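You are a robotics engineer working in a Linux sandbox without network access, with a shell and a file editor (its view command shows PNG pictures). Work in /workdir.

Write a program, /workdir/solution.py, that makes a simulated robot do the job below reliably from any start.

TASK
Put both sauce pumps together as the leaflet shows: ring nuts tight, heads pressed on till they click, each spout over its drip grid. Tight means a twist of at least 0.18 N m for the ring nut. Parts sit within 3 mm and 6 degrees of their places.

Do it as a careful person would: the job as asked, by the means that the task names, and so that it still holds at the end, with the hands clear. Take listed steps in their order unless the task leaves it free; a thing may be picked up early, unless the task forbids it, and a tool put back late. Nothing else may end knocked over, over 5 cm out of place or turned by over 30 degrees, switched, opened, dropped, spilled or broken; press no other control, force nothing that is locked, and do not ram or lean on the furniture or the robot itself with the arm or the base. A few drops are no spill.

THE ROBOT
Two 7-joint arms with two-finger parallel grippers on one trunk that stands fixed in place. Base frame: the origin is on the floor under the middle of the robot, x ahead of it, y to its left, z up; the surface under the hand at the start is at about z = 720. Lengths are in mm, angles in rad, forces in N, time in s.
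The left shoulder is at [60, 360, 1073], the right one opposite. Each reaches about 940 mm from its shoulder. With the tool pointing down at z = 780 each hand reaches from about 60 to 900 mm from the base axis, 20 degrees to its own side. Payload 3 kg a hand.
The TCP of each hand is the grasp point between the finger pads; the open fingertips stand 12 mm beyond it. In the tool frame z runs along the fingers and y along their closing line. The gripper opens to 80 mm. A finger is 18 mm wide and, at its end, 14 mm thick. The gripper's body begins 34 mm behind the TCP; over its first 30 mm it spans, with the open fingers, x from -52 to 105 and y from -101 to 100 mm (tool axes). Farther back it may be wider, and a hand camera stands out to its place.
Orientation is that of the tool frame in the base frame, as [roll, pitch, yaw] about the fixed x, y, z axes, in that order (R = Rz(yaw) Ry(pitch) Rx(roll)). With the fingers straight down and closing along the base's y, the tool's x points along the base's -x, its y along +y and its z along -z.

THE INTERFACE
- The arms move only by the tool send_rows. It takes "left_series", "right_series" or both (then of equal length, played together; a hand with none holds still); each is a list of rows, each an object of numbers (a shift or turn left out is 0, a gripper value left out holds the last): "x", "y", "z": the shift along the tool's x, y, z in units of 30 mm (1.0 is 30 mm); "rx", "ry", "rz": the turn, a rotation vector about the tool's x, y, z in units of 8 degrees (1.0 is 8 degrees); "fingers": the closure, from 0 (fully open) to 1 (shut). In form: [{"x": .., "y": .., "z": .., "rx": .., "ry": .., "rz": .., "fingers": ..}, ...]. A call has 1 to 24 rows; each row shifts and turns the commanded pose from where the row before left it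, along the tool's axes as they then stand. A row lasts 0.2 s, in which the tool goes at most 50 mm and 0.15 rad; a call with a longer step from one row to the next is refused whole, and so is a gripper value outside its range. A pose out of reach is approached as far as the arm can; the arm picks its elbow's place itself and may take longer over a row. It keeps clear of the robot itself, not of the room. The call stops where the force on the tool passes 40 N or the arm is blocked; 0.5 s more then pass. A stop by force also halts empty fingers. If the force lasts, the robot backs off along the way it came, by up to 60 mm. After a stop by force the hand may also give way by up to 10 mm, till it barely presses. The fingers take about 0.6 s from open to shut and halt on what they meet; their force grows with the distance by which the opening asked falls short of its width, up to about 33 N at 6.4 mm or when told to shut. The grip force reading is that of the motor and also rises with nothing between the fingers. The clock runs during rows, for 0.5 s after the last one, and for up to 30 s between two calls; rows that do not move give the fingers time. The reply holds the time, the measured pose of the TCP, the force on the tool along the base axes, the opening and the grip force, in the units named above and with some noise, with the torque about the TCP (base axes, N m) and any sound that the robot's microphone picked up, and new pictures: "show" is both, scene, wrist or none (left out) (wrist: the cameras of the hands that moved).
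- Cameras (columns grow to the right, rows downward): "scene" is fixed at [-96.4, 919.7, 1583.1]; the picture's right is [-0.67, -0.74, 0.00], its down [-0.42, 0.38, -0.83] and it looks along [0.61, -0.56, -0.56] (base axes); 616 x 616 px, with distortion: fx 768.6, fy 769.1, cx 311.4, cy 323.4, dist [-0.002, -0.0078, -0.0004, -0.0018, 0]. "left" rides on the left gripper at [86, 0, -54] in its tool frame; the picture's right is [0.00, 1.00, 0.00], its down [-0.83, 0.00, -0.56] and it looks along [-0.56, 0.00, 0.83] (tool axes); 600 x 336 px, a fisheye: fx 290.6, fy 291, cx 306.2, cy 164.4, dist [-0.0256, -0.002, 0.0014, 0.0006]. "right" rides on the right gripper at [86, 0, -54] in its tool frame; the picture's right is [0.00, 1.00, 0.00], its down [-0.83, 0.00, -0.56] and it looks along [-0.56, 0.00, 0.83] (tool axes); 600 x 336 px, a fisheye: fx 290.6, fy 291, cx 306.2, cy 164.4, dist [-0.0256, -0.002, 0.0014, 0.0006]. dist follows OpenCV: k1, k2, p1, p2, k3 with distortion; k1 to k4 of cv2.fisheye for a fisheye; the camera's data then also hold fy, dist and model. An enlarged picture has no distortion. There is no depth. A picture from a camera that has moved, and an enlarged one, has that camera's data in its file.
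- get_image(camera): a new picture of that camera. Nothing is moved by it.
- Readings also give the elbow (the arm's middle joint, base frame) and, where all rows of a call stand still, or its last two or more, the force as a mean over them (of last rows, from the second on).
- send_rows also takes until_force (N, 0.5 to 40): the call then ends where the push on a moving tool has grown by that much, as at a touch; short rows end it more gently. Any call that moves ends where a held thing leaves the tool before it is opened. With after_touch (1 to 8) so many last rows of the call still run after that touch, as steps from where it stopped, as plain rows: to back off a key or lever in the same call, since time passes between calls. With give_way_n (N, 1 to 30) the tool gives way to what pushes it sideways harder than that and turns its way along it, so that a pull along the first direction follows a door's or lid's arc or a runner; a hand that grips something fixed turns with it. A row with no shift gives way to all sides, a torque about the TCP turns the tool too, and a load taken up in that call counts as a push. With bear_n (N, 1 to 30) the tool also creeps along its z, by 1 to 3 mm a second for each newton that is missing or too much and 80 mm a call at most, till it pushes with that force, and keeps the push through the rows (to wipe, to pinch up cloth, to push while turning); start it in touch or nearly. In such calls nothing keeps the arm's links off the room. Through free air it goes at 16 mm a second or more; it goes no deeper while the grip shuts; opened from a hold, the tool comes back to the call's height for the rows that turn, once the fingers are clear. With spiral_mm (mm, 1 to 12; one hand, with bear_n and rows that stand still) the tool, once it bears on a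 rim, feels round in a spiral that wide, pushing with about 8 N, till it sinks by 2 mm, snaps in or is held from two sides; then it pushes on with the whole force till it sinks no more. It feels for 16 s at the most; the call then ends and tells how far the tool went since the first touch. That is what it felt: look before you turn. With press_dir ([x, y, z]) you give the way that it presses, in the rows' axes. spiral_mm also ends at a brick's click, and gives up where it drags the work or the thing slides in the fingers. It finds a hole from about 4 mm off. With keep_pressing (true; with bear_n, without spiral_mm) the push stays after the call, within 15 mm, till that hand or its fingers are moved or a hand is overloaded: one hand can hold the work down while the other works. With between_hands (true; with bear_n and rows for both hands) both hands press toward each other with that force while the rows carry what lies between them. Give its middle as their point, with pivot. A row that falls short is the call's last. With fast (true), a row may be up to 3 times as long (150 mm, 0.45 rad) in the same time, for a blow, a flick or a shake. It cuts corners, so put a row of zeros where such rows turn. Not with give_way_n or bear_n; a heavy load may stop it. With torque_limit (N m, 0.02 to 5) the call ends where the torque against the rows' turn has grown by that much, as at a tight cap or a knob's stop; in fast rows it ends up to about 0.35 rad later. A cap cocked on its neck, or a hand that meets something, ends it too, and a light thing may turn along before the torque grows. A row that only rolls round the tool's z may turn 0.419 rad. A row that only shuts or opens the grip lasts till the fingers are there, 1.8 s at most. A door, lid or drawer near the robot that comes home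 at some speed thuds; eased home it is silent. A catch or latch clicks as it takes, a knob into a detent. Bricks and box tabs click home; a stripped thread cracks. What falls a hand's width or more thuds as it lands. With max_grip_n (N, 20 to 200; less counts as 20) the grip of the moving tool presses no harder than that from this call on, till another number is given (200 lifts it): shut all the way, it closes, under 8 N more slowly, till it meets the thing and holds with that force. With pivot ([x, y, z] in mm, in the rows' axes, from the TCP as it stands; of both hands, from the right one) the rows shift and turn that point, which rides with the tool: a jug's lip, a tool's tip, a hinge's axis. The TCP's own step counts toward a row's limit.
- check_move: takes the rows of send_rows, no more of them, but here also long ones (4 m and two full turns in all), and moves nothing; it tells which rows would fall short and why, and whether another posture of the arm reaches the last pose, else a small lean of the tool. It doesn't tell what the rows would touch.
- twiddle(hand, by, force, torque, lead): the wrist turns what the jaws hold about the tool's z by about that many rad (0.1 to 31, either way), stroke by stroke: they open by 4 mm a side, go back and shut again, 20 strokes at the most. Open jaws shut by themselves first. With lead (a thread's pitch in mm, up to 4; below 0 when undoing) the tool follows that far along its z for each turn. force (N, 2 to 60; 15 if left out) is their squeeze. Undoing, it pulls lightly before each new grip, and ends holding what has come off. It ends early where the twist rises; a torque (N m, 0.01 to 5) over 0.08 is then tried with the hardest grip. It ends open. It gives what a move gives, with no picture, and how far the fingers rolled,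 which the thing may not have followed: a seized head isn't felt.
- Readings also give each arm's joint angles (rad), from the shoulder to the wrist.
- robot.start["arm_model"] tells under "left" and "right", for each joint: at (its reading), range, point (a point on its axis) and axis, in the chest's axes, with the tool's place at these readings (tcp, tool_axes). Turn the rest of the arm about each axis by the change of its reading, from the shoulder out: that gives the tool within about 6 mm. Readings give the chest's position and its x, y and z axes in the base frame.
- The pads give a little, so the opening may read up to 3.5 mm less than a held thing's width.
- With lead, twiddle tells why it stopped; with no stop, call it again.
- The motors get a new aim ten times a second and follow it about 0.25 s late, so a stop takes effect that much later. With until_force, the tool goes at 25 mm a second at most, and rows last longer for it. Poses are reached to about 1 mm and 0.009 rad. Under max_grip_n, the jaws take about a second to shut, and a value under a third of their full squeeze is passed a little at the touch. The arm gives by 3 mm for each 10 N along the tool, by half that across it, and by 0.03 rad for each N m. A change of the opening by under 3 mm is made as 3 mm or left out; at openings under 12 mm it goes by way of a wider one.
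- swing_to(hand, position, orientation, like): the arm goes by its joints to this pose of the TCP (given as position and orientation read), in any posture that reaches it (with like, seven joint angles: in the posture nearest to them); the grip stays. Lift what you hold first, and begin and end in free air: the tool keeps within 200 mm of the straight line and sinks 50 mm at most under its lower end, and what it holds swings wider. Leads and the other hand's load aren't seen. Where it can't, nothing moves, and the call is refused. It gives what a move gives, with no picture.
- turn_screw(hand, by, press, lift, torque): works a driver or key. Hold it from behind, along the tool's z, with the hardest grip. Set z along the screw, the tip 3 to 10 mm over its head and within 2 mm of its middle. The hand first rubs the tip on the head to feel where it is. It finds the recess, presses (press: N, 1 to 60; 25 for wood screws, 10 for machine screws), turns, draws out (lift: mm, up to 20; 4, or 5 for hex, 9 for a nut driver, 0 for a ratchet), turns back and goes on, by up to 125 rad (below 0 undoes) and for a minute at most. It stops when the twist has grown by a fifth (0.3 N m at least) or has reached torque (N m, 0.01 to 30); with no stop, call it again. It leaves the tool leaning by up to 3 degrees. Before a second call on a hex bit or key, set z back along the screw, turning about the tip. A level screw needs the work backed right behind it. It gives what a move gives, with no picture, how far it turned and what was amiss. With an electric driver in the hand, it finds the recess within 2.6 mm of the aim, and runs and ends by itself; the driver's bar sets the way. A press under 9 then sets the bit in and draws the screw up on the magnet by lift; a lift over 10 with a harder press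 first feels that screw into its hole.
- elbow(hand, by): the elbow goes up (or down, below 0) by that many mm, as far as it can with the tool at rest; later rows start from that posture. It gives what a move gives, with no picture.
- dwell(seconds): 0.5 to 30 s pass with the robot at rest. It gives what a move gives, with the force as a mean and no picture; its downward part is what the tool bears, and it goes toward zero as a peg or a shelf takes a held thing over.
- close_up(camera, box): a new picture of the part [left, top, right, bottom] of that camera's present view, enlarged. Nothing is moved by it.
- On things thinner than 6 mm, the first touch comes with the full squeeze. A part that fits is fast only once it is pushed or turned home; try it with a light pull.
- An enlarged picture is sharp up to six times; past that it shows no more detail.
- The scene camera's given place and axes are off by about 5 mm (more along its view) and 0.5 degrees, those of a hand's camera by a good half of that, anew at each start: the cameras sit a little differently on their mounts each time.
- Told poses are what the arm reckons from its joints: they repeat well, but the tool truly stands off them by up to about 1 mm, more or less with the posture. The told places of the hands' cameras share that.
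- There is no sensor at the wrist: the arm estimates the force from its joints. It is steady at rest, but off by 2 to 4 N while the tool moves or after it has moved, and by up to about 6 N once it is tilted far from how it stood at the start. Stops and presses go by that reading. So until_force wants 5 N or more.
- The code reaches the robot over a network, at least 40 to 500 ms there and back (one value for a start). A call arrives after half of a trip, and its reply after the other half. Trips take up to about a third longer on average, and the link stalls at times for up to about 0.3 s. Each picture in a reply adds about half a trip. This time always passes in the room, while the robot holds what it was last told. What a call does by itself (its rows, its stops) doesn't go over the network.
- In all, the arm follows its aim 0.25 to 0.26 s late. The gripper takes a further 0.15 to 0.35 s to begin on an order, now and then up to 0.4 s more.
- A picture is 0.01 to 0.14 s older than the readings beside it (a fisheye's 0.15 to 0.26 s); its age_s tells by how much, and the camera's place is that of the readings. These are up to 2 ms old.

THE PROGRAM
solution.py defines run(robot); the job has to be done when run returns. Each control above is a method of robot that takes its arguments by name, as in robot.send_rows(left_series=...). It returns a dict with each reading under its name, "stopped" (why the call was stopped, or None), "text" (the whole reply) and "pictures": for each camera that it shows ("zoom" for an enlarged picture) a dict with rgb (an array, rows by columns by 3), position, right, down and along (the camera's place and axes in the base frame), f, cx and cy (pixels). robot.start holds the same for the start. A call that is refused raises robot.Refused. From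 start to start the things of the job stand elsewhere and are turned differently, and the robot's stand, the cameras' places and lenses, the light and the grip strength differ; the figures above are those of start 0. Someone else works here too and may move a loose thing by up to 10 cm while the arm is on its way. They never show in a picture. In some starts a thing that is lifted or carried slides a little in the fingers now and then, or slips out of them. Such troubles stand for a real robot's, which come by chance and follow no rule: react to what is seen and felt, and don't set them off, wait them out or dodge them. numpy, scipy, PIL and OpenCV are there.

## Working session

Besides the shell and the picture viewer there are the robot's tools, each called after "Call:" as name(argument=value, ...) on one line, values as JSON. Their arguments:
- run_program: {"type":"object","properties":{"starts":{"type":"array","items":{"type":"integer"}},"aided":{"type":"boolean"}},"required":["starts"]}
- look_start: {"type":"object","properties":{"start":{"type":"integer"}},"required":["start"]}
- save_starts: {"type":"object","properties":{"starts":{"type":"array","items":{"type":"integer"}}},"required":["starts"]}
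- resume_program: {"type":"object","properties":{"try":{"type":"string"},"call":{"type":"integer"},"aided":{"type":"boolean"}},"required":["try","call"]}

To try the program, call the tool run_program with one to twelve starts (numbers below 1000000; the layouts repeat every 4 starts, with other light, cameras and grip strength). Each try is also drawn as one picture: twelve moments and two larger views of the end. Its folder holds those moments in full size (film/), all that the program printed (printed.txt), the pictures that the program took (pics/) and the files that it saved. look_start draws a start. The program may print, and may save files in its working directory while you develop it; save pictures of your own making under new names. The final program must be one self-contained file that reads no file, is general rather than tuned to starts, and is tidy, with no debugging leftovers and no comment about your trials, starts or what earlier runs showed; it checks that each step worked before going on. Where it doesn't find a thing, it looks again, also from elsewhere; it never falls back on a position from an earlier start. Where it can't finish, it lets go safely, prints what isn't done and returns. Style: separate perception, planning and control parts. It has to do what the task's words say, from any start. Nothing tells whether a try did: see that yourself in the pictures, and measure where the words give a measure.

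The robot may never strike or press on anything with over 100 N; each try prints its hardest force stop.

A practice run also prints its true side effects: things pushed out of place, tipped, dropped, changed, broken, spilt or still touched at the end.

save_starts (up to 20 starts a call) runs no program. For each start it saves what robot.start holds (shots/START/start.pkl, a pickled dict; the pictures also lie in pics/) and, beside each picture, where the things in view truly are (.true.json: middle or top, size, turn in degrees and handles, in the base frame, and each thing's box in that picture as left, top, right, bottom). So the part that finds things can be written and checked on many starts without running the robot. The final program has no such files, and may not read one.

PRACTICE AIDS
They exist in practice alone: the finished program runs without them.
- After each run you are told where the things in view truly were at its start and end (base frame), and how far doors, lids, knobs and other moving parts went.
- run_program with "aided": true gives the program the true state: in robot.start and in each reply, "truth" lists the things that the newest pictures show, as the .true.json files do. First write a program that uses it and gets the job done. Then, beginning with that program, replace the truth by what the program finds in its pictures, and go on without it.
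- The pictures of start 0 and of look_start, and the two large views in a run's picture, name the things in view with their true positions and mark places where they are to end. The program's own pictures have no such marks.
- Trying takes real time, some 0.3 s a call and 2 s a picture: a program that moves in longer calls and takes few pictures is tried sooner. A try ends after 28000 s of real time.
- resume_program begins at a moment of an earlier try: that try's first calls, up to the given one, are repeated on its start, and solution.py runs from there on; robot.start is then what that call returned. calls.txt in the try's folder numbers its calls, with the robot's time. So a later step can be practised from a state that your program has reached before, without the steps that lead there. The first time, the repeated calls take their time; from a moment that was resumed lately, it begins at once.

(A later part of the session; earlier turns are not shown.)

```bash
cd /workdir && cat src/d_scene.py
```

```text
# ======================================================================================
# PERCEPTION 2: finding the things on the bench and keeping track of them
# ======================================================================================

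BENCH_AREA, BENCH_Z = ((540, -260), (1000, 660)), 722.0
MAP_ORIGIN, MAP_SIZE, MAP_CELL = np.array([380.0, -440.0]), (380, 620), 2.0
CLUTTER_HEIGHT = 110.0
GOOD_MATCH = 0.4


class Part(Body):
    """A thing of some kind. Once it is fitted, it has a seat in the station's frame and rides on the station."""

    def __init__(self, kind, pose):
        super().__init__(kind.shape, pose)
        self.kind, self.seat = kind, np.zeros(3) if kind is STATION else None

    @property
    def fitted(self):
        return self.seat is not None

    def outline(self, low=-np.inf):
        """Points of the room on the part, from a height of its own upwards."""
        skin = self.shape.skin(5.0)
        return self.pose.apply(skin[skin[:, 2] >= low])


def overlap(one, other):
    """Whether two bodies would fill the same room."""
    return any(b.shape.distance(b.pose.local(np.vstack([a.pose.apply(a.shape.skin(8.0)), a.middle]))).min() < -2.5
               for a, b in ((one, other), (other, one)))


def yaw_step(kind):
    """A turn (degrees) that moves the kind's rim by a few millimetres."""
    return 270 / (kind.shape.extent + np.linalg.norm(kind.shape.middle[:2]))


def settle_on_edges(part, views, others, reach, rise=0.5):
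    """Fits a part that stands within reach of where it is thought to, and returns the match."""
    height = part.pose.p[2]
    for step in [step for step in (3.0, 1.0) if step < reach]:
        shares = np.arange(-2, 3) * step / 4 if part.kind.period else [0]
        search(part, views, others, lattice(reach, reach, 0, step=step), step,
               [about("z", share * yaw_step(part.kind)) for share in shares])
        reach = step + 1
    anchor = Pose(np.append(part.pose.p[:2], height), part.pose.R)
    refine(part, views, others, stiffness((5, 5, rise), (0.02, 0.02, 5 if part.kind.period else 0.02)), anchor)
    return match(part, views, others)


def sightings(kind, views, others, places, tolerance=3.0):
    """Parts of this kind that the views show standing at any of the places, with their matches, best first."""
    yaws = np.arange(0, kind.period, 1.5 * yaw_step(kind)) if kind.period else [0]
    guesses = []
    for other in others:
        places = places[other.shape.distance(other.pose.local(places + 5 * UP)) > 3]
    for turn in (about("z", yaw) for yaw in yaws):
        left = places
        for point in kind.core:
            left = left[tint_share(views, kind.tint, left + turn @ point) > 0.3]
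        tiles = np.unique(left // 60, axis=0, return_inverse=True)[1].ravel()
        for tile in (left[tiles == index] for index in np.unique(tiles)):
            guess = Part(kind, Pose(tile.mean(0), turn))
            guesses.append((search(guess, views, [], tile - guess.pose.p, tolerance), guess))
    tried, found = [], []
    for _, guess in sorted(guesses, key=lambda pair: -pair[0]):
        if len(tried) < 6 and not any(guess.pose.distance(pose) < 12 for pose in tried):
            if not any(overlap(guess, other) for other in others):
                tried.append(guess.pose)
                found.append((settle_on_edges(guess, views, others, 2 * tolerance), guess))
    return sorted(found, key=lambda pair: -pair[0])


def places_within(low, high, height, step=3.0):
    return np.append((np.add(low, high)) / 2, height) + lattice(*np.subtract(high, low) / 2, 0, step=step)


def align_on_fingers(views, opening):
    """Shifts a camera's mount till the finger pads show where they are, and returns the match."""
    mount, shape = views[0].mount, pad_shape(opening)
    poses = [(view.tool, view.fingers) for view in views]
    for view in views:
        view.tool, view.fingers = Pose(), []
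    pads = Body(shape, Pose())
    search(pads, views, [], lattice(12, 9, 12, step=0.75), 0.8)
    refine(pads, views, [], stiffness((9, 9, 9), (0.001,) * 3), reaches=(0.6, 0.4, 0.3))
    score = match(pads, views, [])
    for view, (tool, fingers) in zip(views, poses):
        view.tool, view.fingers = tool, fingers
    mount.p = mount.p - pads.pose.p
    return score


def calibrate(parts, views, anchors, reaches):
    """Fits the parts' places, the mat's height and the cameras' mounts to all views at once.

    anchors are pairs of a mount and the pose that it is held near."""
    mounts = [mount for mount, _ in anchors]
    slot = {id(item): slice(6 * index, 6 * index + 6) for index, item in enumerate(mounts + views + parts)}
    size = 6 * len(slot) + 1
    for reach in reaches:
        matrix, pull = np.zeros((size, size)), np.zeros(size)
        priors = [(mount, stiffness((0.4,) * 3, (0.3,) * 3), offset_from(anchor, mount)) for mount, anchor in anchors]
        priors += [(view, stiffness((0.4,) * 3, (0.04,) * 3), offset_from(view.fingers[0].pose, view.tool)) for view in views]
        priors += [(part, stiffness((5, 5, 0.01), (0.001, 0.001, 5 if part.kind.period else 0.001)), np.zeros(6))
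                   for part in parts]
        for item, prior, offset in priors:
            matrix[slot[id(item)], slot[id(item)]] += prior
            pull[slot[id(item)]] -= prior @ offset
        matrix[-1, -1] += 0.1
        for part, view in itertools.product(parts, views):
            points, gaps, directions, precision = view.misfit(part, parts, reach)
            by_hand = -leverage(points, directions, view.tool.p)
            rows = np.c_[leverage(points, directions, part.pose.p), by_hand,
                         by_hand @ np.kron(np.eye(2), view.tool.R), directions[:, 2]]
            columns = np.r_[slot[id(part)], slot[id(view)], slot[id(view.mount)], size - 1]
            matrix[np.ix_(columns, columns)] += rows.T @ (rows * precision[:, None])
            pull[columns] += rows.T @ (gaps * precision)
        step = np.linalg.solve(matrix, pull)
        for mount in mounts:
            moved = nudged(mount, step[slot[id(mount)]])
            mount.p, mount.R = moved.p, moved.R
        for view in views:
            view.tool = nudged(view.tool, step[slot[id(view)]])
        for part in parts:
            part.pose = nudged(part.pose, step[slot[id(part)]]).raised(step[-1])


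def map_cells(points):
    """The indices of the bench map's cells under the points."""
    cells = ((points[..., :2] - MAP_ORIGIN) / MAP_CELL + 0.5).astype(np.int32)
    return np.clip(cells[..., 0], 0, MAP_SIZE[0] - 1), np.clip(cells[..., 1], 0, MAP_SIZE[1] - 1)


def map_points(height):
    cells = np.indices(MAP_SIZE).reshape(2, -1).T
    return np.c_[MAP_ORIGIN + MAP_CELL * cells, np.full(len(cells), height)]


def map_ground(views, bodies, height):
    """The ground's heights without the known things: 0 on the bare mat, less beside it, a little more where
    something flat covers it, and much on coloured clutter beside it and on the leaflet's stand behind it."""
    points = map_points(height)
    coarse = points.reshape(*MAP_SIZE, 3)[::2, ::2]

    def shares(tint):
        share = tint_share(views, tint, coarse.reshape(-1, 3), bodies).reshape(coarse.shape[:2])
        return np.kron(share, np.ones((2, 2)))

    mat, gaudy = shares("mat"), shares("gaudy")
    regions, _ = ndimage.label(ndimage.binary_opening(mat > 0.4, iterations=3))
    sizes = np.bincount(regions.ravel())[1:]
    cells = np.argwhere(np.isin(regions, 1 + np.flatnonzero(sizes > 0.1 * sizes.max())))
    outline = np.zeros(MAP_SIZE, np.uint8)
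    cv2.fillConvexPoly(outline, cv2.boxPoints(cv2.minAreaRect(cells[:, ::-1].astype(np.float32))).astype(np.int32), 1)
    covered = ndimage.binary_opening((mat >= 0) & (mat < 0.3), iterations=3)
    ground = np.where(outline > 0, 0.5 * covered, -1.0)
    gaudy[:cells[:, 0].min()] = 0
    clutter = ndimage.binary_opening(gaudy > 0.5, iterations=4) & ~ndimage.binary_dilation(outline, iterations=10)
    ground[clutter] = CLUTTER_HEIGHT
    behind = (np.arange(MAP_SIZE[0]) - cells[:, 0].max()) * MAP_CELL - 45
    return np.where(behind[:, None] > 0, np.maximum(ground, 4 * behind[:, None]), ground)


class Scene:
    """What is known of the bench: the station, the parts and the ground under them."""

    def __init__(self):
        self.station, self.parts, self.ground, self.last_seen = None, [], None, None

    @property
    def height(self):
        return BENCH_Z if self.station is None else self.station.pose.p[2]

    @property
    def area(self):
        """The corners of the mat with a border round it."""
        mat = MAP_ORIGIN + MAP_CELL * np.argwhere(self.ground == 0)
        return mat.min(0) - 25, mat.max(0) + 45

    def bodies(self, *without):
        return [body for body in [self.station] + self.parts if body is not None and body not in without]

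    def loose(self, kind):
        return [part for part in self.parts if part.kind is kind and not part.fitted]

    def missing(self):
        """The kinds of which not all are known, with how many."""
        counts = [(kind, count - sum(part.kind is kind for part in self.parts)) for kind, count in INVENTORY]
        return [(kind, count) for kind, count in counts if count > 0]

    def forget(self, part):
        """Takes note that a part has gone from its place."""
        self.parts.remove(part)
        self.last_seen = np.append(part.pose.p[:2], self.height)

    def add_missing(self, views, low, high):
        """Adds whatever is still missing and shows in the views between two corners of the bench."""
        for _ in range(2):
            for kind, count in self.missing():
                for score, part in sightings(kind, views, self.bodies(), places_within(low, high, self.height + kind.stand)):
                    note("sighting", part, views[-1], self.bodies(), part.pose, score) if self.last_seen is not None else 0  #dev
                    if count and score > kind.sure and not any(overlap(part, other) for other in self.bodies()):
                        self.parts.append(part)
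                        count -= 1

    def discover(self, views, anchors):
        """Finds the station and the parts in views of the whole bench, and calibrates the cameras on them."""
        if self.station is None:
            found = sightings(STATION, views, [], places_within(*BENCH_AREA, BENCH_Z, 6.0), 5.0)
            if not found or found[0][0] < GOOD_MATCH:
                return
            self.station = found[0][1]
            calibrate([self.station], views, anchors, (4, 3, 2, 1.5, 1))
            self.ground = map_ground(views, self.bodies(), self.height)
        self.add_missing(views, *self.area)
        calibrate(self.bodies(), views, anchors, (1.5, 1, 0.8))
        self.ground = map_ground(views, self.bodies(), self.height)

    def label_tint(self, views, side):
        """The colour of the label on that side of the station."""
        points = self.station.pose.apply([(LABEL_X, side * WELL_Y + y, LABEL_Z + z) for y in (-30, 0, 30) for z in (-14, 14)])
        return max(SAUCE_TINTS, key=lambda tint: tint_share(views, tint, points).mean())

    def put(self, part, pose):
        """Gives a part a new pose; all that is fitted to the station goes along with it."""
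        motion = pose @ part.pose.inverse()
        for body in [body for body in self.bodies() if body.fitted] if part is self.station else [part]:
            body.pose = motion @ body.pose


# ======================================================================================
# PERCEPTION 3: close looks at parts in the hand and on the station
# ======================================================================================


def fit_held(body, view, others, reach, spin):
    """Fits a held body that may have slid and swung between the pads by up to reach, and returns the match."""
    tool, anchor = view.tool, body.pose
    axes = np.c_[np.cross(tool.R[:, 1], anchor.axis), tool.R[:, 1], anchor.axis]
    if not reach:
        refine(body, [view], others, stiffness((1.5, 0.7, 1.0), (0.3, 0.7, spin), axes), anchor, tool.p)
        return match(body, [view], others)
    for step in (3.0, 1.0):
        swings = np.arange(-int(reach / step), int(reach / step) + 1) * step / max(body.shape.extent * 1.5, 30)
        search(body, [view], others, lattice(reach, 1, reach, step=step) @ tool.R.T, step,
               [rotation(tool.R[:, 1] * angle) for angle in swings], tool.p)
        reach = step + 0.1
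    refine(body, [view], others, stiffness((8, 0.7, 8), (0.5, 10, 2 * spin), axes), anchor, tool.p, (0.8, 0.6, 0.4, 0.3, 0.3))
    return match(body, [view], others)


def find_in_hand(part, view, others, reach):
    """Fits a held part and returns the match. It counts as having slid only if the view is clear about that."""
    trials = []
    for shape, slide in itertools.product(part.kind.looks or [part.shape], (0, reach)):
        body = Body(shape, part.pose)
        score = fit_held(body, view, others, slide, 2 if part.kind.period else 0.01)
        if not slide or score > GOOD_MATCH:
            trials.append((score - 0.06 * bool(slide), body.pose))
    score, part.pose = max(trials, key=lambda trial: trial[0])
    return score


def refit(part, view, scene, reach):
    """The pose at which a view shows the station or a part fitted to it, within reach of the known one, and the match."""
    probe, others = Body(part.shape, part.pose), scene.bodies(part)
    if reach > 2 and part.kind is not STATION:
        search(probe, [view], others, lattice(reach, reach, 0, step=0.8), 0.8)
    anchor = Pose(np.append(probe.pose.p[:2], scene.height + part.seat[2]), probe.pose.R)
    prior = stiffness((reach / 2, reach / 2, 0.7), (0.02, 0.02, 60 / part.shape.extent if part.kind.period else 0.02))
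    refine(probe, [view], others, prior, anchor, reaches=(2, 1.2, 0.8, 0.5, 0.35) if part.kind is STATION else (0.8, 0.5, 0.35, 0.3))
    return probe.pose, match(probe, [view], others)


def find_near(part, place, view, others):
    """Fits a part that may be a centimetre off its place and askew, and returns the match."""
    part.pose, top = place, place.apply(part.shape.height * UP)
    for reach, step in ((8, 1.6), (1.2, 0.6)):
        shares = np.arange(-3, 4) * step / 3 if part.kind.period else [0]
        search(part, [view], others, lattice(reach, reach, reach, step=step), step,
               [about("z", share * yaw_step(part.kind)) for share in shares])
    refine(part, [view], others, stiffness((3, 3, 3), (2, 2, 5 if part.kind.period else 0.02)), place, top)
    return match(part, [view], others)


def sits_at(part, place, view):
    """Whether a part is at its place; a view tells less along its line of sight than across it."""
    top = part.shape.height * UP
    offset, sight = part.pose.apply(top) - place.apply(top), unit(part.middle - view.camera.p)
    along = offset @ sight
    note("offset", offset.round(1), "across %.1f along %.1f angle %.1f" % (np.linalg.norm(offset - along * sight), along, part.pose.angle(place)))  #dev
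    return np.linalg.norm(offset - along * sight) < 2.5 and abs(along) < 6 and part.pose.angle(place) < 4


def holds_ball(barrel, view):
    """Whether the ball's blue shines on the wall of the barrel's bore."""

    def blueness(radius, height):
        points = barrel.pose.apply(along_ring(height * UP, radius, *np.eye(3)[:2], 1.0, 1)[:, :3])
        colours = sample(view.rgb, view.project(points[view.sees(points, [barrel])])).sum(0, dtype=float) + 1
        return colours[2] / colours[0]

    note("blueness %.2f" % (blueness(12.6, 40) / blueness(16.5, 92)))  #dev
    return blueness(12.6, 40) > 1.15 * blueness(16.5, 92)


def holds_spring(barrel, place, view):
    """Whether the spring's top coil shows in the barrel's bore."""
    note("coil %.2f" % search(Body(TOP_COIL, place), [view], [barrel], lattice(1, 1, 6, step=0.5), 0.3))  #dev
    return search(Body(TOP_COIL, place), [view], [barrel], lattice(1, 1, 6, step=0.5), 0.3) > 0.55
```

```bash
cd /workdir && cat src/e_planning.py
```

```text
# ======================================================================================
# PLANNING 1: the leaflet
# ======================================================================================


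@dataclass(eq=False)
class Step:
    """A step of the leaflet. Its heights are those of the part's foot above the station's."""

    name: str
    kinds: dict          # the kind of part for each sauce
    guide: str           # what the part is lined up on
    datum: str           # what its place is checked against
    mouth: float         # where it begins to go in or on
    stop: float          # how far the hand takes it down
    rest: float          # where it ends
    lands: bool = True   # whether it is felt to land at the stop; if not, it is let fall from there
    x: float = WELL_X


def either(kind):
    return dict.fromkeys(SAUCE_TINTS, kind)


LEAFLET = [Step("drip grid", either(GRID), "station", "station", 15, 11, 8, lands=False, x=SEAT_X),
           Step("lid", either(LID), "station", "station", 92, 85, 85),
           Step("barrel", either(BARREL), "lid", "lid", 116, 36, 36),
           Step("ball", either(BALL), "barrel", "barrel", 128, 128, 38, lands=False),
           Step("spring", either(SPRING), "barrel", "barrel", 128, 99, 43, lands=False),
           Step("plunger", PLUNGERS, "barrel", "barrel", 128, 96, 93, lands=False),
           Step("ring nut", either(NUT), "plunger", "lid", 171, 114, 106.5),
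           Step("collar", either(COLLAR), "plunger", "ring nut", 171, 132.5, 132.5),
           Step("head", HEADS, "plunger", "ring nut", 171, 163.5, 157.5)]


class Pump:
    """One side of the station, with the colour of its sauce and the parts fitted there so far."""

    def __init__(self, station, side, tint):
        self.side, self.tint, self.parts = side, tint, {"station": station}

    def seat(self, step, height):
        return np.array([step.x, self.side * WELL_Y, height])

    def pose(self, step, height, base):
        """The pose of a step's part at a height, facing the station's front, reckoned from a part that is fitted."""
        turn = base.pose.R if base.kind is STATION else self.parts["station"].pose.R
        return Pose(base.pose.p + turn @ (self.seat(step, height) - base.seat), turn @ about("z", 180))


# ======================================================================================
# PLANNING 2: reach, clearance, grasps, viewpoints and places to hand a part over
# ======================================================================================

FINGER_PLAY = 5.0
YAW_STEP = 10
TRANSFER_COST = 4.0
FITTING_CARE = 1.5
SWING_SAG = 65.0


def tool_rotation(yaw, tilt):
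    """Fingers down; a positive tilt points them along the yaw and lowers the camera."""
    return about("z", yaw) @ about("y", -tilt) @ np.diag([-1.0, 1.0, -1.0])


def placed(points, positions, rotations):
    """The points of a body at each of many poses."""
    return np.matmul(points.astype(np.float32), rotations.astype(np.float32).transpose(0, 2, 1)) + positions[:, None]


class Arm:
    """Where an arm reaches and in which posture, from the robot's model of it."""

    def __init__(self, start, side):
        model = start["arm_model"][side]
        joints = np.array(model["point"], float)
        hand, spindle = model["tcp"] - joints[5], np.array(model["axis"][6])
        self.sign = 1 if side == "left" else -1
        self.shoulder = start["chest position"] + joints[1] @ np.array(start["chest axes"])
        self.upper, self.fore = np.linalg.norm(joints[3] - joints[1]), np.linalg.norm(joints[5] - joints[3])
        self.length, self.offset = abs(hand @ spindle), np.linalg.norm(np.cross(hand, spindle))
        self.twist_range = np.degrees(model["range"][6])

    def wrist(self, positions, rotations):
        """The wrist's place from the shoulder, and the last joint's angle (degrees)."""
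        axis, back = rotations[..., 2], -rotations[..., 0]
        flange = positions - self.length * axis - self.shoulder
        outward = unit(flange - (flange * axis).sum(-1, keepdims=True) * axis)
        twist = self.sign * np.degrees(np.arctan2((np.cross(back, outward) * axis).sum(-1), (back * outward).sum(-1)))
        middle = self.twist_range.mean()
        return flange - self.offset * outward, middle + wrap(twist - middle)

    def slack(self, positions, rotations):
        """How far (mm) the arm is from being stretched straight."""
        return self.upper + self.fore - np.linalg.norm(self.wrist(positions, rotations)[0], axis=-1)

    def strain(self, positions, rotations, rise=0.0):
        """The cost of tool poses, and of rising from them; infinite beyond reach."""
        slack = np.minimum(self.slack(positions, rotations), self.slack(positions + rise * UP, rotations))
        twist = self.wrist(positions, rotations)[1]
        spare = np.minimum(twist - self.twist_range[0], self.twist_range[1] - twist)
        cost = (20 / np.maximum(slack, 1)) ** 2 + (twist / 130) ** 2 + (12 / np.maximum(spare, 1)) ** 2
        return np.where((slack > 4) & (spare > 10), cost, np.inf)

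    def within_reach(self, pose):
        """The pose, drawn in towards the shoulder as far as needed."""
        while self.slack(pose.p, pose.R) < 4:
            pose = pose.shifted(2 * unit((self.shoulder - pose.p) * [1, 1, 0]))
        return pose

    def posture(self, pose):
        """Joint angles near those that reach the pose with the elbow up."""
        wrist, twist = self.wrist(pose.p, pose.R)
        span = min(np.linalg.norm(wrist), self.upper + self.fore - 1)
        at_shoulder = math.acos((self.upper ** 2 + span ** 2 - self.fore ** 2) / (2 * self.upper * span))
        at_elbow = math.acos((self.upper ** 2 + self.fore ** 2 - span ** 2) / (2 * self.upper * self.fore))
        lean = math.acos(wrist[2] / np.linalg.norm(wrist)) - at_shoulder - 0.255
        bend = math.pi - at_elbow + 0.467
        tilt = math.asin(pose.axis @ unit(wrist * [1, 1, 0]))
        return [-self.sign * math.atan2(wrist[1], wrist[0]), lean, 0.0, bend, 0.0, math.pi - lean - bend + tilt,
                math.radians(twist)]


class Relief:
    """Distances from whatever stands on the bench, each thing taken as solid from its top down."""

    LAYER, LAYERS, FAR = 2.0, 120, 60

    def __init__(self, scene, *without):
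        self.base, self.heights, self.top = scene.height, scene.ground.copy(), scene.height + CLUTTER_HEIGHT
        for body in scene.bodies(*without):
            points = body.pose.apply(body.shape.skin(1.4))
            np.maximum.at(self.heights, map_cells(points), points[:, 2] - self.base)
            self.top = max(self.top, points[:, 2].max())

    def distances(self):
        """Layer by layer, the distances sideways and in any direction."""
        beside, around = [], []
        for layer in range(self.LAYERS):
            free = (self.heights <= layer * self.LAYER).astype(np.uint8)
            gaps = (cv2.distanceTransform(free, cv2.DIST_L2, 3) - 0.5) * MAP_CELL
            beside.append(np.clip(gaps, 0, self.FAR if layer else 0).astype(np.uint8))
            around.append(np.minimum(beside[-1], around[-1] + int(self.LAYER)) if layer else beside[-1])
        return np.array(beside), np.array(around)

    def clearance(self, points, sideways=False):
        """The smallest distance of each row of points."""
        layers = np.clip((points[..., 2] - self.base) / self.LAYER + 0.45, 0, self.LAYERS - 1).astype(np.int32)
        return self.distances[0 if sideways else 1][(layers, *map_cells(points))].min(-1).astype(float)

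    def crowding(self, positions, rotations, opening):
        """The cost of hand poses for their nearness to things; infinite if they would touch."""
        fingers = self.clearance(placed(finger_shape(round(opening)).skin(6.0), positions, rotations), sideways=True)
        palm = self.clearance(placed(PALM.skin(11.0), positions, rotations))
        cost = (5 / np.maximum(fingers, 0.1)) ** 2 + (10 / np.maximum(palm, 0.1)) ** 2
        return np.where((fingers >= 2) & (palm >= 4), cost, np.inf)

    def reserve(self, points):
        """Marks the mat under and round the points as taken."""
        taken = np.zeros(MAP_SIZE, bool)
        taken[map_cells(points)] = True
        self.heights[ndimage.binary_dilation(taken, iterations=6) & (self.heights <= 0)] = 0.5


class Grasps:
    """The ways to hold a kind of part, as tool poses in its frame, in rows of one yaw each."""

    def __init__(self, kind):
        self.kind, flat = kind, len(kind.widths) > 1
        self.yaw_step = 90 if flat else YAW_STEP
        yaws, offsets = np.arange(0, 360, self.yaw_step), (0, -5, 5, -10, 10) if flat else (0, -4, 4, -7, 7)
        ways = [(yaw, tilt, offset) for yaw in yaws for tilt in range(-50, 51, 5) for offset in offsets]
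        self.rows, self.tilts = len(yaws), np.array([tilt for _, tilt, _ in ways])
        self.widths = np.array([kind.widths[yaw // 90 % len(kind.widths)] for yaw, _, _ in ways])
        self.rotations = np.array([tool_rotation(yaw, tilt) for yaw, tilt, _ in ways])
        self.positions = np.array([about("z", yaw)[:, 0] * offset for yaw, _, offset in ways])
        lean = np.radians(np.abs(self.tilts))
        self.positions[:, 2] = kind.floor + FINGERTIP * np.cos(lean) + kind.ledge * np.sin(lean)
        self.costs = (self.tilts / 30) ** 2 + np.array([(offset / max(offsets)) ** 2 for _, _, offset in ways])
        shortfall = np.array([-offset * np.sign(tilt) for _, tilt, offset in ways])
        self.costs[(shortfall < 0) | (shortfall > 4 + np.abs(self.tilts) * (0.4 if flat else 0.1))] = np.inf
        for width in kind.widths:
            hand = np.vstack([finger_shape(round(width + 2 * FINGER_PLAY)).skin(8.0), PALM.skin(20.0)])
            hand = hand[np.linalg.norm(hand, axis=1) < 130]
            which = np.flatnonzero(np.isfinite(self.costs) & (self.widths == width))
            touching = kind.shape.distance(placed(hand, self.positions[which], self.rotations[which])).min(1) < 1.5
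            self.costs[which[touching]] = np.inf

    @staticmethod
    @functools.lru_cache(maxsize=None)
    def of(kind):
        return Grasps(kind)

    def pose(self, index):
        return Pose(self.positions[index], self.rotations[index])

    def site_costs(self, arm, pose, relief, wanted=True):
        """The cost of each grasp with the part at this pose."""
        positions, rotations = pose.apply(self.positions), pose.R @ self.rotations
        costs = np.where(np.isfinite(self.costs) & wanted, arm.strain(positions, rotations, rise=90), np.inf)
        for width in self.kind.widths:
            which = np.flatnonzero(np.isfinite(costs) & (self.widths == width))
            costs[which] += relief.crowding(positions[which], rotations[which], width + 2 * FINGER_PLAY)
        return costs

    def fitting_costs(self, arm, pose, relief):
        """The cost of each grasp with the part at its goal, over the whole stroke if it is screwed down there."""
        costs = FITTING_CARE * self.site_costs(arm, pose, relief).reshape(self.rows, -1)
        return np.max([np.roll(costs, turn, 0) for turn in range(self.kind.stroke // self.yaw_step + 1)], axis=0).ravel()

    def turns(self):
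        """By how many rows the part can be turned and look the same."""
        return range(0, self.rows, max(self.kind.period // self.yaw_step, 1))

    def best_turn(self, costs):
        """For each grasp, the least of the costs over the turns that leave the part looking the same."""
        rolled = np.array([np.roll(costs.reshape(self.rows, -1), -turn, 0).ravel() for turn in self.turns()])
        return rolled.min(0), np.array(self.turns())[rolled.argmin(0)] * self.yaw_step


Transfer = namedtuple("Transfer", "cost hand part grasp width goal")


def plan_transfer(hand, part, source_costs, goal, goal_costs):
    """The best way for a hand to take a part to a goal, given what each grasp costs at either end."""
    grasps = Grasps.of(part.kind)
    goal_costs, turns = grasps.best_turn(goal_costs)
    costs = source_costs + goal_costs + grasps.costs
    best = int(costs.argmin())
    return Transfer(costs[best], hand, part, grasps.pose(best), grasps.widths[best], goal @ Pose(R=about("z", turns[best])))


def plan_to_spot(hand, part, costs, spot, relief):
    """The best transfer between a spot on the mat and a place where the grasps have these costs."""
    grasps = Grasps.of(part.kind)
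    wanted = np.isfinite(grasps.best_turn(costs)[0])
    return plan_transfer(hand, part, costs, spot, grasps.site_costs(hand.arm, spot, relief, wanted))


def cheapest(transfers):
    return min(transfers, key=lambda transfer: transfer.cost)


def route_cost(route):
    return sum(transfer.cost for transfer in route) + TRANSFER_COST * (len(route) - 1)


def free_spots(kind, relief, count):
    """Poses on the bare mat with room for a part, spread out; roomy ones between the arms come first."""
    shape, spots, near = kind.shape, [], np.array([BENCH_AREA[0][0], 0, relief.base])
    skin = shape.skin(5.0)
    borne = ndimage.distance_transform_edt(relief.heights == 0) * MAP_CELL > 8 + 0.12 * shape.extent
    flat = ndimage.distance_transform_edt(relief.heights <= 0) * MAP_CELL > 3
    places = map_points(relief.base).reshape(*MAP_SIZE, 3)[::2, ::2][borne[::2, ::2]]
    for yaw in range(0, kind.period, 15) if kind.period else [0]:
        turned = skin @ about("z", yaw).T
        foot = turned[skin[:, 2] < 0.5][::3]
        left = places[flat[map_cells(places[:, None] + foot)].all(1)]
        room = relief.clearance(left[:, None] + turned[::4] + 2 * UP, sideways=True)
        worth = np.minimum(room, 45) - 0.05 * np.linalg.norm(left - near, axis=1)
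        spots += [(value, Pose(place, about("z", yaw))) for value, place, gap in zip(worth, left, room) if gap >= 4]
    chosen = []
    for _, spot in sorted(spots, key=lambda pair: -pair[0]):
        if len(chosen) < count and all(spot.distance(other) > 25 for other in chosen):
            chosen.append(spot)
    return chosen


def plan_route(hands, part, goal, relief):
    """The transfers that take a part to its goal: one, or two with a new grip on the mat between them."""
    grasps = Grasps.of(part.kind)
    sources = {hand: grasps.site_costs(hand.arm, part.pose, relief) for hand in hands}
    arrivals = {hand: grasps.fitting_costs(hand.arm, goal, relief) for hand in hands}
    route = [cheapest(plan_transfer(hand, part, sources[hand], goal, arrivals[hand]) for hand in hands)]
    finisher = min(hands, key=lambda hand: arrivals[hand].min())
    least = min((costs + grasps.costs).min() for costs in sources.values()) + (arrivals[finisher] + grasps.costs).min()
    if least + TRANSFER_COST + 1 < route_cost(route) and not part.kind.stand:
        for spot in free_spots(part.kind, relief, 12):
            first = cheapest(plan_to_spot(hand, part, sources[hand], spot, relief) for hand in hands)
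            if first.cost + TRANSFER_COST < route_cost(route):
                second = plan_to_spot(finisher, part, arrivals[finisher], spot, relief)
                route = min(route, [first, second], key=route_cost)
    return route


def plan_aside(hands, scene, neighbour, route):
    """A transfer that sets a part down out of the way of a route."""
    grasps, relief = Grasps.of(neighbour.kind), Relief(scene, neighbour)
    mover, top = route[0].part, neighbour.outline()[:, 2].max()
    for transfer in route:
        relief.reserve(transfer.goal.apply(mover.shape.skin(5.0)))
        for pose in (mover.pose, transfer.goal):
            hand = (pose @ transfer.grasp).apply(PALM.skin(11.0))
            relief.reserve(hand[hand[:, 2] < top + 15])
    sources = {hand: grasps.site_costs(hand.arm, neighbour.pose, relief) for hand in hands}
    return min((plan_to_spot(hand, neighbour, sources[hand], spot, relief)
                for spot in free_spots(neighbour.kind, relief, 6) for hand in hands), key=lambda t: t.cost, default=None)


def plan_move(hands, scene, part, goal, passed=()):
    """The transfers that take a part to its goal, after any that sets a hindering neighbour aside.

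    passed are fitted parts that the hand need not avoid. The cost is infinite if there is no way."""
    route = plan_route(hands, part, goal, Relief(scene, part, *passed))
    if route_cost(route) > 4 * TRANSFER_COST:
        loose = [other for other in scene.parts if other is not part and not other.fitted and not other.kind.stand]
        loose.sort(key=lambda other: min(other.pose.distance(part.pose), other.pose.distance(goal)))
        for neighbour in loose[:5]:
            freed = plan_route(hands, part, goal, Relief(scene, part, neighbour, *passed))
            if route_cost(freed) + TRANSFER_COST + 1 < route_cost(route):
                aside = plan_aside(hands, scene, neighbour, freed)
                route = min(route, [aside] + freed, key=route_cost) if aside else route
    return route


@functools.lru_cache(maxsize=None)
def looking_poses():
    """Tool poses about a point that have it in the camera's picture, with the directions and lengths of their sight."""
    positions, rotations, sights, spans = [], [], [], []
    for yaw, tilt in itertools.product(range(0, 360, YAW_STEP), range(-40, 21, 10)):
        turn = tool_rotation(yaw, tilt)
        for angle, span in itertools.product(np.radians([20, 30, 40]), (150, 190, 240, 300, 380)):
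            sight = turn @ [-math.sin(angle), 0, math.cos(angle)]
            positions.append(-span * sight - turn @ LENS)
            rotations.append(turn)
            sights.append(sight)
            spans.append(span)
    return np.array(positions), np.array(rotations), np.array(sights), np.array(spans)


def plan_look(arm, point, relief, like, slant=30.0, span=190, avoid=(), hang=FINGERTIP):
    """A tool pose near the rotation like that sees a point from about that slant and span, unlike the sights to avoid."""
    offsets, rotations, sights, spans = looking_poses()
    positions = point + offsets
    slants = np.degrees(np.arccos(np.minimum(-sights[:, 2], 1)))
    turn = np.degrees(np.arccos(np.clip((np.einsum("nij,ij->n", rotations, like) - 1) / 2, -1, 1)))
    costs = arm.strain(positions, rotations) + (np.log(spans / span) / 0.4) ** 2 + turn / 30
    costs += ((slants - slant) / (3 + slant / 2)) ** 2
    for sight in avoid:
        costs += 25 * np.exp((sights @ sight - 1) / 0.08)
    costs[positions[:, 2] - hang < relief.base + TALLEST_PART + 10] = np.inf
    best = np.argsort(costs)[:400]
    hand = np.vstack([finger_shape(round(FULL_OPENING)).skin(10.0), PALM.skin(20.0)])
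    room = relief.clearance(placed(hand, positions[best], rotations[best]) - (hang - FINGERTIP) * UP)
    rays = point - sights[best, None] * np.arange(30, 150, 4)[:, None]
    costs = costs[best] + np.where(room < 20, np.inf, 0) + 10 * (relief.clearance(rays) < 2)
    index = best[costs.argmin()]
    return Pose(positions[index], rotations[index]) if np.isfinite(costs.min()) else None


def plan_way(arm, relief, start, end, points):
    """The two poses between which a hand that fills the points has to swing on its way; none if it can go straight."""
    poses = [start.towards(end, share) for share in np.linspace(0, 1, 12)]
    cloud = np.array([pose.apply(points) for pose in poses])
    if start.distance(end) < 200 and start.angle(end) < 50:
        room = relief.clearance(cloud)
        if room.min() >= min(15, max(min(room[0], room[-1]) - 1, 4)):
            return []
    height = relief.top + SWING_SAG + max(pose.p[2] - held[:, 2].min() for pose, held in zip(poses, cloud))
    return [arm.within_reach(pose.raised(max(height - pose.p[2], 0))) for pose in (start, end)]
```

```bash
cd /workdir && cat src/f_control.py src/g_bench.py
```

```text
# ======================================================================================
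# CONTROL 1: one hand
# ======================================================================================

ROWS_PER_CALL, SHIFT_UNIT, TURN_UNIT = 24, 30.0, math.radians(8)
TOUCH_FORCE, FULL_GRIP = 7.0, 200


class Setback(Exception):
    """Something has not gone as planned, and the step has to be taken up anew."""


def row_between(start, end):
    step = start.inverse() @ end
    values = np.r_[step.p / SHIFT_UNIT, rotation_vector(step.R) / TURN_UNIT]
    return dict(zip(("x", "y", "z", "rx", "ry", "rz"), values.tolist()))


class Hand:
    """An arm with its gripper, its camera and the part that it holds (load, at hold in the tool's frame).

    pose is where the tool is read to be, aim where it is reckoned to have been sent; gape is how far the
    fingers were last opened, grip how far apart they were when they last shut."""

    def __init__(self, robot, side):
        self.robot, self.side, self.arm = robot, side, Arm(robot.start, side)
        self.mount, self.load, self.hold, self.parked, self.clicked = Pose(), None, None, False, False
        self.read(robot.start)
        self.aim, self.gape, self.grip = self.pose, FULL_OPENING, 0.0
        picture = robot.start["pictures"][side]
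        self.lens = self.pose.inverse() @ camera_pose(picture)
        self.focal, self.centre = picture["f"], np.array([picture["cx"], picture["cy"]])
        self.frame = np.array(np.shape(picture["rgb"])[1::-1])

    def read(self, reply):
        position, orientation, self.opening, force, moment = (
            reply[f"{self.side}_{name}"] for name in ("position", "orientation", "grip_width", "contact_force", "moment"))
        self.pose = Pose(position, Rotation.from_euler("xyz", orientation).as_matrix())
        self.force, self.moment = np.array(force), np.array(moment)
        self.clicked |= any(sound in reply["text"].partition("heard")[2] for sound in ("snap", "click"))
        if self.load:
            self.load.pose = self.pose @ self.hold

    @property
    def slipped(self):
        """Whether the load has left the fingers."""
        return self.load is not None and self.opening < self.grip - 4

    def order(self, control, **arguments):
        """Calls one of the robot's motions and returns why it was stopped, if it was."""
        try:
            reply = control(**arguments)
        except self.robot.Refused as refusal:
            raise Setback(f"the {self.side} arm refused a move: {refusal}") from refusal
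        had_slipped = self.slipped
        self.read(reply)
        if self.slipped and not had_slipped:
            self.aim = self.pose
            raise Setback(f"the {self.load.kind.name} slipped out of the fingers")
        return reply["stopped"]

    def send(self, rows, **options):
        return self.order(self.robot.send_rows, **{self.side + "_series": rows}, **options)

    def follow(self, poses, **options):
        """Takes the tool through the poses, a row for each."""
        for first in range(0, len(poses), ROWS_PER_CALL):
            leg = [self.aim] + poses[first:first + ROWS_PER_CALL]
            stopped = self.send([row_between(start, end) for start, end in zip(leg, leg[1:])], **options)
            drifted = stopped or options or self.pose.distance(leg[-1]) > 3
            self.aim = self.pose if drifted else leg[-1].towards(self.pose, 0.35)
            if stopped:
                return stopped
        return None

    def glide(self, goal, step=30.0, **options):
        """Goes straight to a pose, by that many millimetres a row."""
        count = math.ceil(max(self.aim.distance(goal) / step, self.aim.angle(goal) / 6.5, 1))
        return self.follow([self.aim.towards(goal, (row + 1) / count) for row in range(count)], **options)

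    def move(self, goal):
        """Goes straight to a pose through free air."""
        if self.glide(goal):
            raise Setback(f"the {self.side} hand met something on its way")

    def trim(self, goal, tolerance=0.6):
        """Goes to a pose and corrects what the arm's friction leaves over, unless the tool bears on something."""
        free = self.force
        for _ in range(3):
            off = self.pose.distance(goal) > tolerance or self.pose.angle(goal) > 0.6 * tolerance
            if off and np.linalg.norm(self.force - free) < TOUCH_FORCE:
                self.move(goal)
        if self.pose.distance(goal) > 4 or self.pose.angle(goal) > 3:
            raise Setback(f"the {self.side} hand does not get where it is sent")

    def feel(self, goal, step=2.0, force=TOUCH_FORCE):
        """Creeps towards a pose and returns whether it touched something."""
        return bool(self.glide(goal, step, until_force=force))

    def press(self, force, rows=1, **options):
        """Bears straight down with that force."""
        self.send([{}] * rows, bear_n=force, press_dir=(-self.pose.R[2]).tolist(), **options)
        self.aim = self.pose

    def orbit(self, start, end, centre, **options):
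        """Goes from one pose to another along a screw about the upright through centre."""
        turn, rise = wrap(end.yaw - start.yaw), end.p[2] - start.p[2]
        shares = np.linspace(0, 1, math.ceil(abs(turn) / 6) + 1)[1:]
        return self.follow([start.turned(about("z", share * turn), centre).raised(share * rise) for share in shares], **options)

    def swing(self, goal):
        """Goes by the joints to a pose, in the arm's best posture."""
        self.parked = False
        stopped = self.order(self.robot.swing_to, hand=self.side, position=goal.p.tolist(), like=self.arm.posture(goal),
                             orientation=Rotation.from_matrix(goal.R).as_euler("xyz").tolist())
        self.aim = self.pose if stopped else goal
        if stopped:
            raise Setback(f"the {self.side} hand met something on its way")

    def settle(self):
        for _ in range(4):
            before = self.pose
            self.send([{}])
            if self.pose.distance(before) < 0.25:
                return

    def open(self, gape):
        self.load, self.gape = None, min(gape, FULL_OPENING)
        if abs(self.opening - self.gape) > 1.5:
            self.send([{"fingers": 1 - self.gape / FULL_OPENING}])

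    def shut(self, width, force=FULL_GRIP):
        """Grips something of that width."""
        self.send([{"fingers": 1.0}], max_grip_n=force)
        self.grip = self.opening
        if abs(self.grip - width + 1) > 3.5:
            raise Setback(f"the {self.side} fingers shut to {self.grip:.0f} mm on a part of {width:.0f} mm")

    def carry(self, part):
        """Takes note of where the part lies in the hand."""
        self.load, self.hold = part, self.pose.inverse() @ part.pose

    def holding(self, pose):
        """The tool's pose that has the load at this pose."""
        return pose @ self.hold.inverse()

    def outline(self):
        """Points on the hand and its load, in the tool's frame."""
        points = [finger_shape(round(self.opening)).skin(10.0), PALM.skin(20.0)]
        return np.vstack(points + ([self.hold.apply(self.load.shape.skin(8.0))] if self.load else []))

    def photograph(self, points=None):
        """An enlarged view of the points, or of the whole middle of the camera's picture."""
        self.settle()
        middle, half = self.frame / 2, self.frame[1] / 2
        if points is not None:
            local = (self.pose @ self.mount @ self.lens).local(points)
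            angles = np.arctan2(np.linalg.norm(local[:, :2], axis=1), local[:, 2])
            pixels = np.clip(self.centre + self.focal * angles[:, None] * unit(local[:, :2]), 0, self.frame)
            half = min(max(np.ptp(pixels, axis=0).max() / 2 + 8, self.frame[0] / 12), half)
            middle = np.clip((pixels.min(0) + pixels.max(0)) / 2, half, self.frame - half)
        reply = self.robot.close_up(camera=self.side, box=[int(edge) for edge in (*(middle - half), *(middle + half))])
        return View(reply["pictures"]["zoom"], self.pose, self.opening, self.mount)


# ======================================================================================
# CONTROL 2: looking at, taking and bringing things
# ======================================================================================

REST_PLACE = np.array([430.0, 450.0, 1060.0])
SURVEY = {"right": [((740, -100, 730), 400, 0, -10), ((770, 90, 750), 400, 30, 12), ((740, -60, 730), 400, -25, 5)],
          "left": [((730, 30, 740), 400, -20, 0), ((780, 190, 770), 350, 35, 18), ((760, 190, 750), 380, 0, -14),
                   ((780, 220, 770), 350, -45, 8), ((750, 470, 730), 400, 0, -10), ((750, 470, 730), 400, 28, 8)]}
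SURVEY_TURNS = (0, 30, -30)


class Bench:
    """Both hands at work on the scene. way_back is the transfer that would undo the last pick."""

    def __init__(self, robot):
        self.hands, self.scene, self.way_back = [Hand(robot, "right"), Hand(robot, "left")], Scene(), None

    def go(self, hand, goal):
        """Takes a hand to a pose, over whatever stands between."""
        if self.scene.ground is None:
            return hand.swing(goal)
        way, hand.parked = plan_way(hand.arm, Relief(self.scene, hand.load), hand.pose, goal, hand.outline()), False
        if way:
            if hand.pose.distance(way[0]) > 3:
                hand.move(way[0])
            hand.swing(way[1])
        if hand.pose.distance(goal) > 3 or not way:
            hand.move(goal)

    def park(self, hand):
        if not hand.parked:
            self.go(hand, Pose(REST_PLACE * [1, hand.arm.sign, 1], tool_rotation(0, 0)))
            hand.parked = True

    def travel(self, hand, goal):
        """Takes a hand to a pose with the other one out of the way."""
        self.park(self.hands[hand is self.hands[0]])
        self.go(hand, goal)

    def look_at(self, hand, point, like=None, **wishes):
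        """Brings a hand to where its camera sees the point."""
        pose = plan_look(hand.arm, point, Relief(self.scene, hand.load), hand.pose.R if like is None else like, **wishes)
        if pose is None:
            raise Setback(f"the {hand.side} camera has no way to look at a part")
        self.travel(hand, pose)

    def look_round(self, hand, turn):
        """Views of the hand's share of the bench, from a series of poses turned by so many degrees."""
        views = []
        for point, span, yaw, tilt in SURVEY[hand.side]:
            attitude = tool_rotation(yaw + turn, tilt)
            self.travel(hand, Pose(point - attitude @ (LENS + span * hand.lens.axis), attitude))
            views.append(hand.photograph())
        return views

    def survey(self):
        """Looks the bench over with both cameras till everything is found, and returns the last views."""
        for turn in SURVEY_TURNS:
            views = []
            for hand in self.hands:
                own = self.look_round(hand, turn)
                if not turn:
                    align_on_fingers(own, hand.opening)
                views += own
            self.scene.discover(views, [(hand.mount, Pose(hand.mount.p)) for hand in self.hands])
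            note("survey", self.scene.missing(), self.scene.height)  #dev
            if not self.scene.missing():
                break
        return views

    def seek(self):
        """Looks for what is missing: from several sides where it was last seen, then over the whole bench."""
        scene, near, views = self.scene, self.scene.last_seen, []
        if near is not None:
            hand = min(self.hands, key=lambda hand: hand.arm.strain(near + 200 * UP, tool_rotation(0, 0)) + 9 * hand.parked)
            while scene.missing() and len(views) < 4:
                self.look_at(hand, near, span=340, avoid=[unit(near - view.camera.p) for view in views])
                views.append(hand.photograph())
                scene.add_missing(views, near[:2] - 130, near[:2] + 130)
        for turn in SURVEY_TURNS:
            if scene.missing():
                scene.add_missing([view for hand in self.hands for view in self.look_round(hand, turn)], *scene.area)

    def confirm(self, part, view, reach):
        """Corrects a standing part's pose from a view, if it is within reach of where it is thought to be."""
        before = part.pose
        score = settle_on_edges(part, [view], self.scene.bodies(), reach)
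        note("confirm", part, view, self.scene.bodies(), before, score)  #dev
        if score < part.kind.sure - 0.1:
            self.scene.forget(part)
            raise Setback(f"the {part.kind.name} is not where it was")

    def take(self, transfer):
        """Picks a part up."""
        hand, part = transfer.hand, transfer.part
        self.look_at(hand, part.middle, (part.pose @ transfer.grasp).R, span=240)
        self.confirm(part, hand.photograph(), 5)
        hand.open(transfer.width + 2 * FINGER_PLAY)
        rise = part.shape.height - part.kind.floor + 20
        self.travel(hand, (part.pose @ transfer.grasp).raised(rise))
        self.confirm(part, hand.photograph(part.outline()), 3)
        grasp = part.pose @ transfer.grasp
        hand.trim(grasp.raised(rise - 10), 1.0)
        if hand.feel(grasp, 4.0):
            self.scene.forget(part)
            raise Setback(f"the fingers met something beside the {part.kind.name}")
        hand.trim(grasp, 0.8)
        hand.shut(transfer.width)
        hand.carry(part)
        hand.hold, self.way_back = hand.hold.shifted([0, -hand.hold.p[1], 0]), transfer._replace(goal=part.pose)
        hand.move(hand.pose.raised(30))

    def check_load(self, hand, view, reach):
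        """Corrects where the load lies in the hand, if the view shows enough of it."""
        part = hand.load
        if view.exposure(part, self.scene.bodies()) > 0.3:
            before = part.pose  #dev
            score = find_in_hand(part, view, self.scene.bodies(part), reach)
            note("in hand", part, view, self.scene.bodies(), before, score)  #dev
            hand.carry(part)

    def let_go(self, hand, part):
        """Opens the fingers a little and draws them up clear of the part."""
        hand.open(hand.gape)
        hand.move(hand.pose.raised(part.shape.height - part.kind.floor + 25))

    def set_down(self, transfer):
        """Stands the load where the transfer ends."""
        hand, part = transfer.hand, transfer.part
        self.travel(hand, hand.holding(transfer.goal.raised(25)))
        self.check_load(hand, hand.photograph(part.outline()), 9)
        hand.trim(hand.holding(transfer.goal.raised(6)), 0.7)
        hand.feel(hand.holding(transfer.goal.raised(-4)), 1.0)
        part.pose = transfer.goal
        self.let_go(hand, part)
        part.pose = transfer.goal
        self.confirm(part, hand.photograph(part.outline()), 5)

    def fetch(self, kind, goal, passed):
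        """Takes up a part of that kind in a way that suits the goal, and returns that transfer."""
        for _ in range(5):
            routes = [plan_move(self.hands, self.scene, part, goal, passed) for part in self.scene.loose(kind)]
            if not routes:
                raise Setback(f"no {kind.name} is to be seen")
            route = min(routes, key=route_cost)
            note("route", route)  #dev
            if not np.isfinite(route_cost(route)):
                break
            self.take(route[0])
            if len(route) == 1:
                return route[0]
            self.set_down(route[0])
        raise Setback(f"there is no way to bring the {kind.name} to its place")

    def free_hands(self):
        """Draws the hands up out of the work and puts back what they hold."""
        for hand in self.hands:
            if hand.slipped:
                self.scene.forget(hand.load)
            if hand.slipped or not hand.load:
                hand.open(hand.gape)
            rise = min(Relief(self.scene, hand.load).top + 10 - hand.pose.apply(hand.outline())[:, 2].min(), 100)
            if rise > 0:
                hand.move(hand.arm.within_reach(hand.pose.raised(rise)))
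            if hand.load:
                self.set_down(self.way_back)
```

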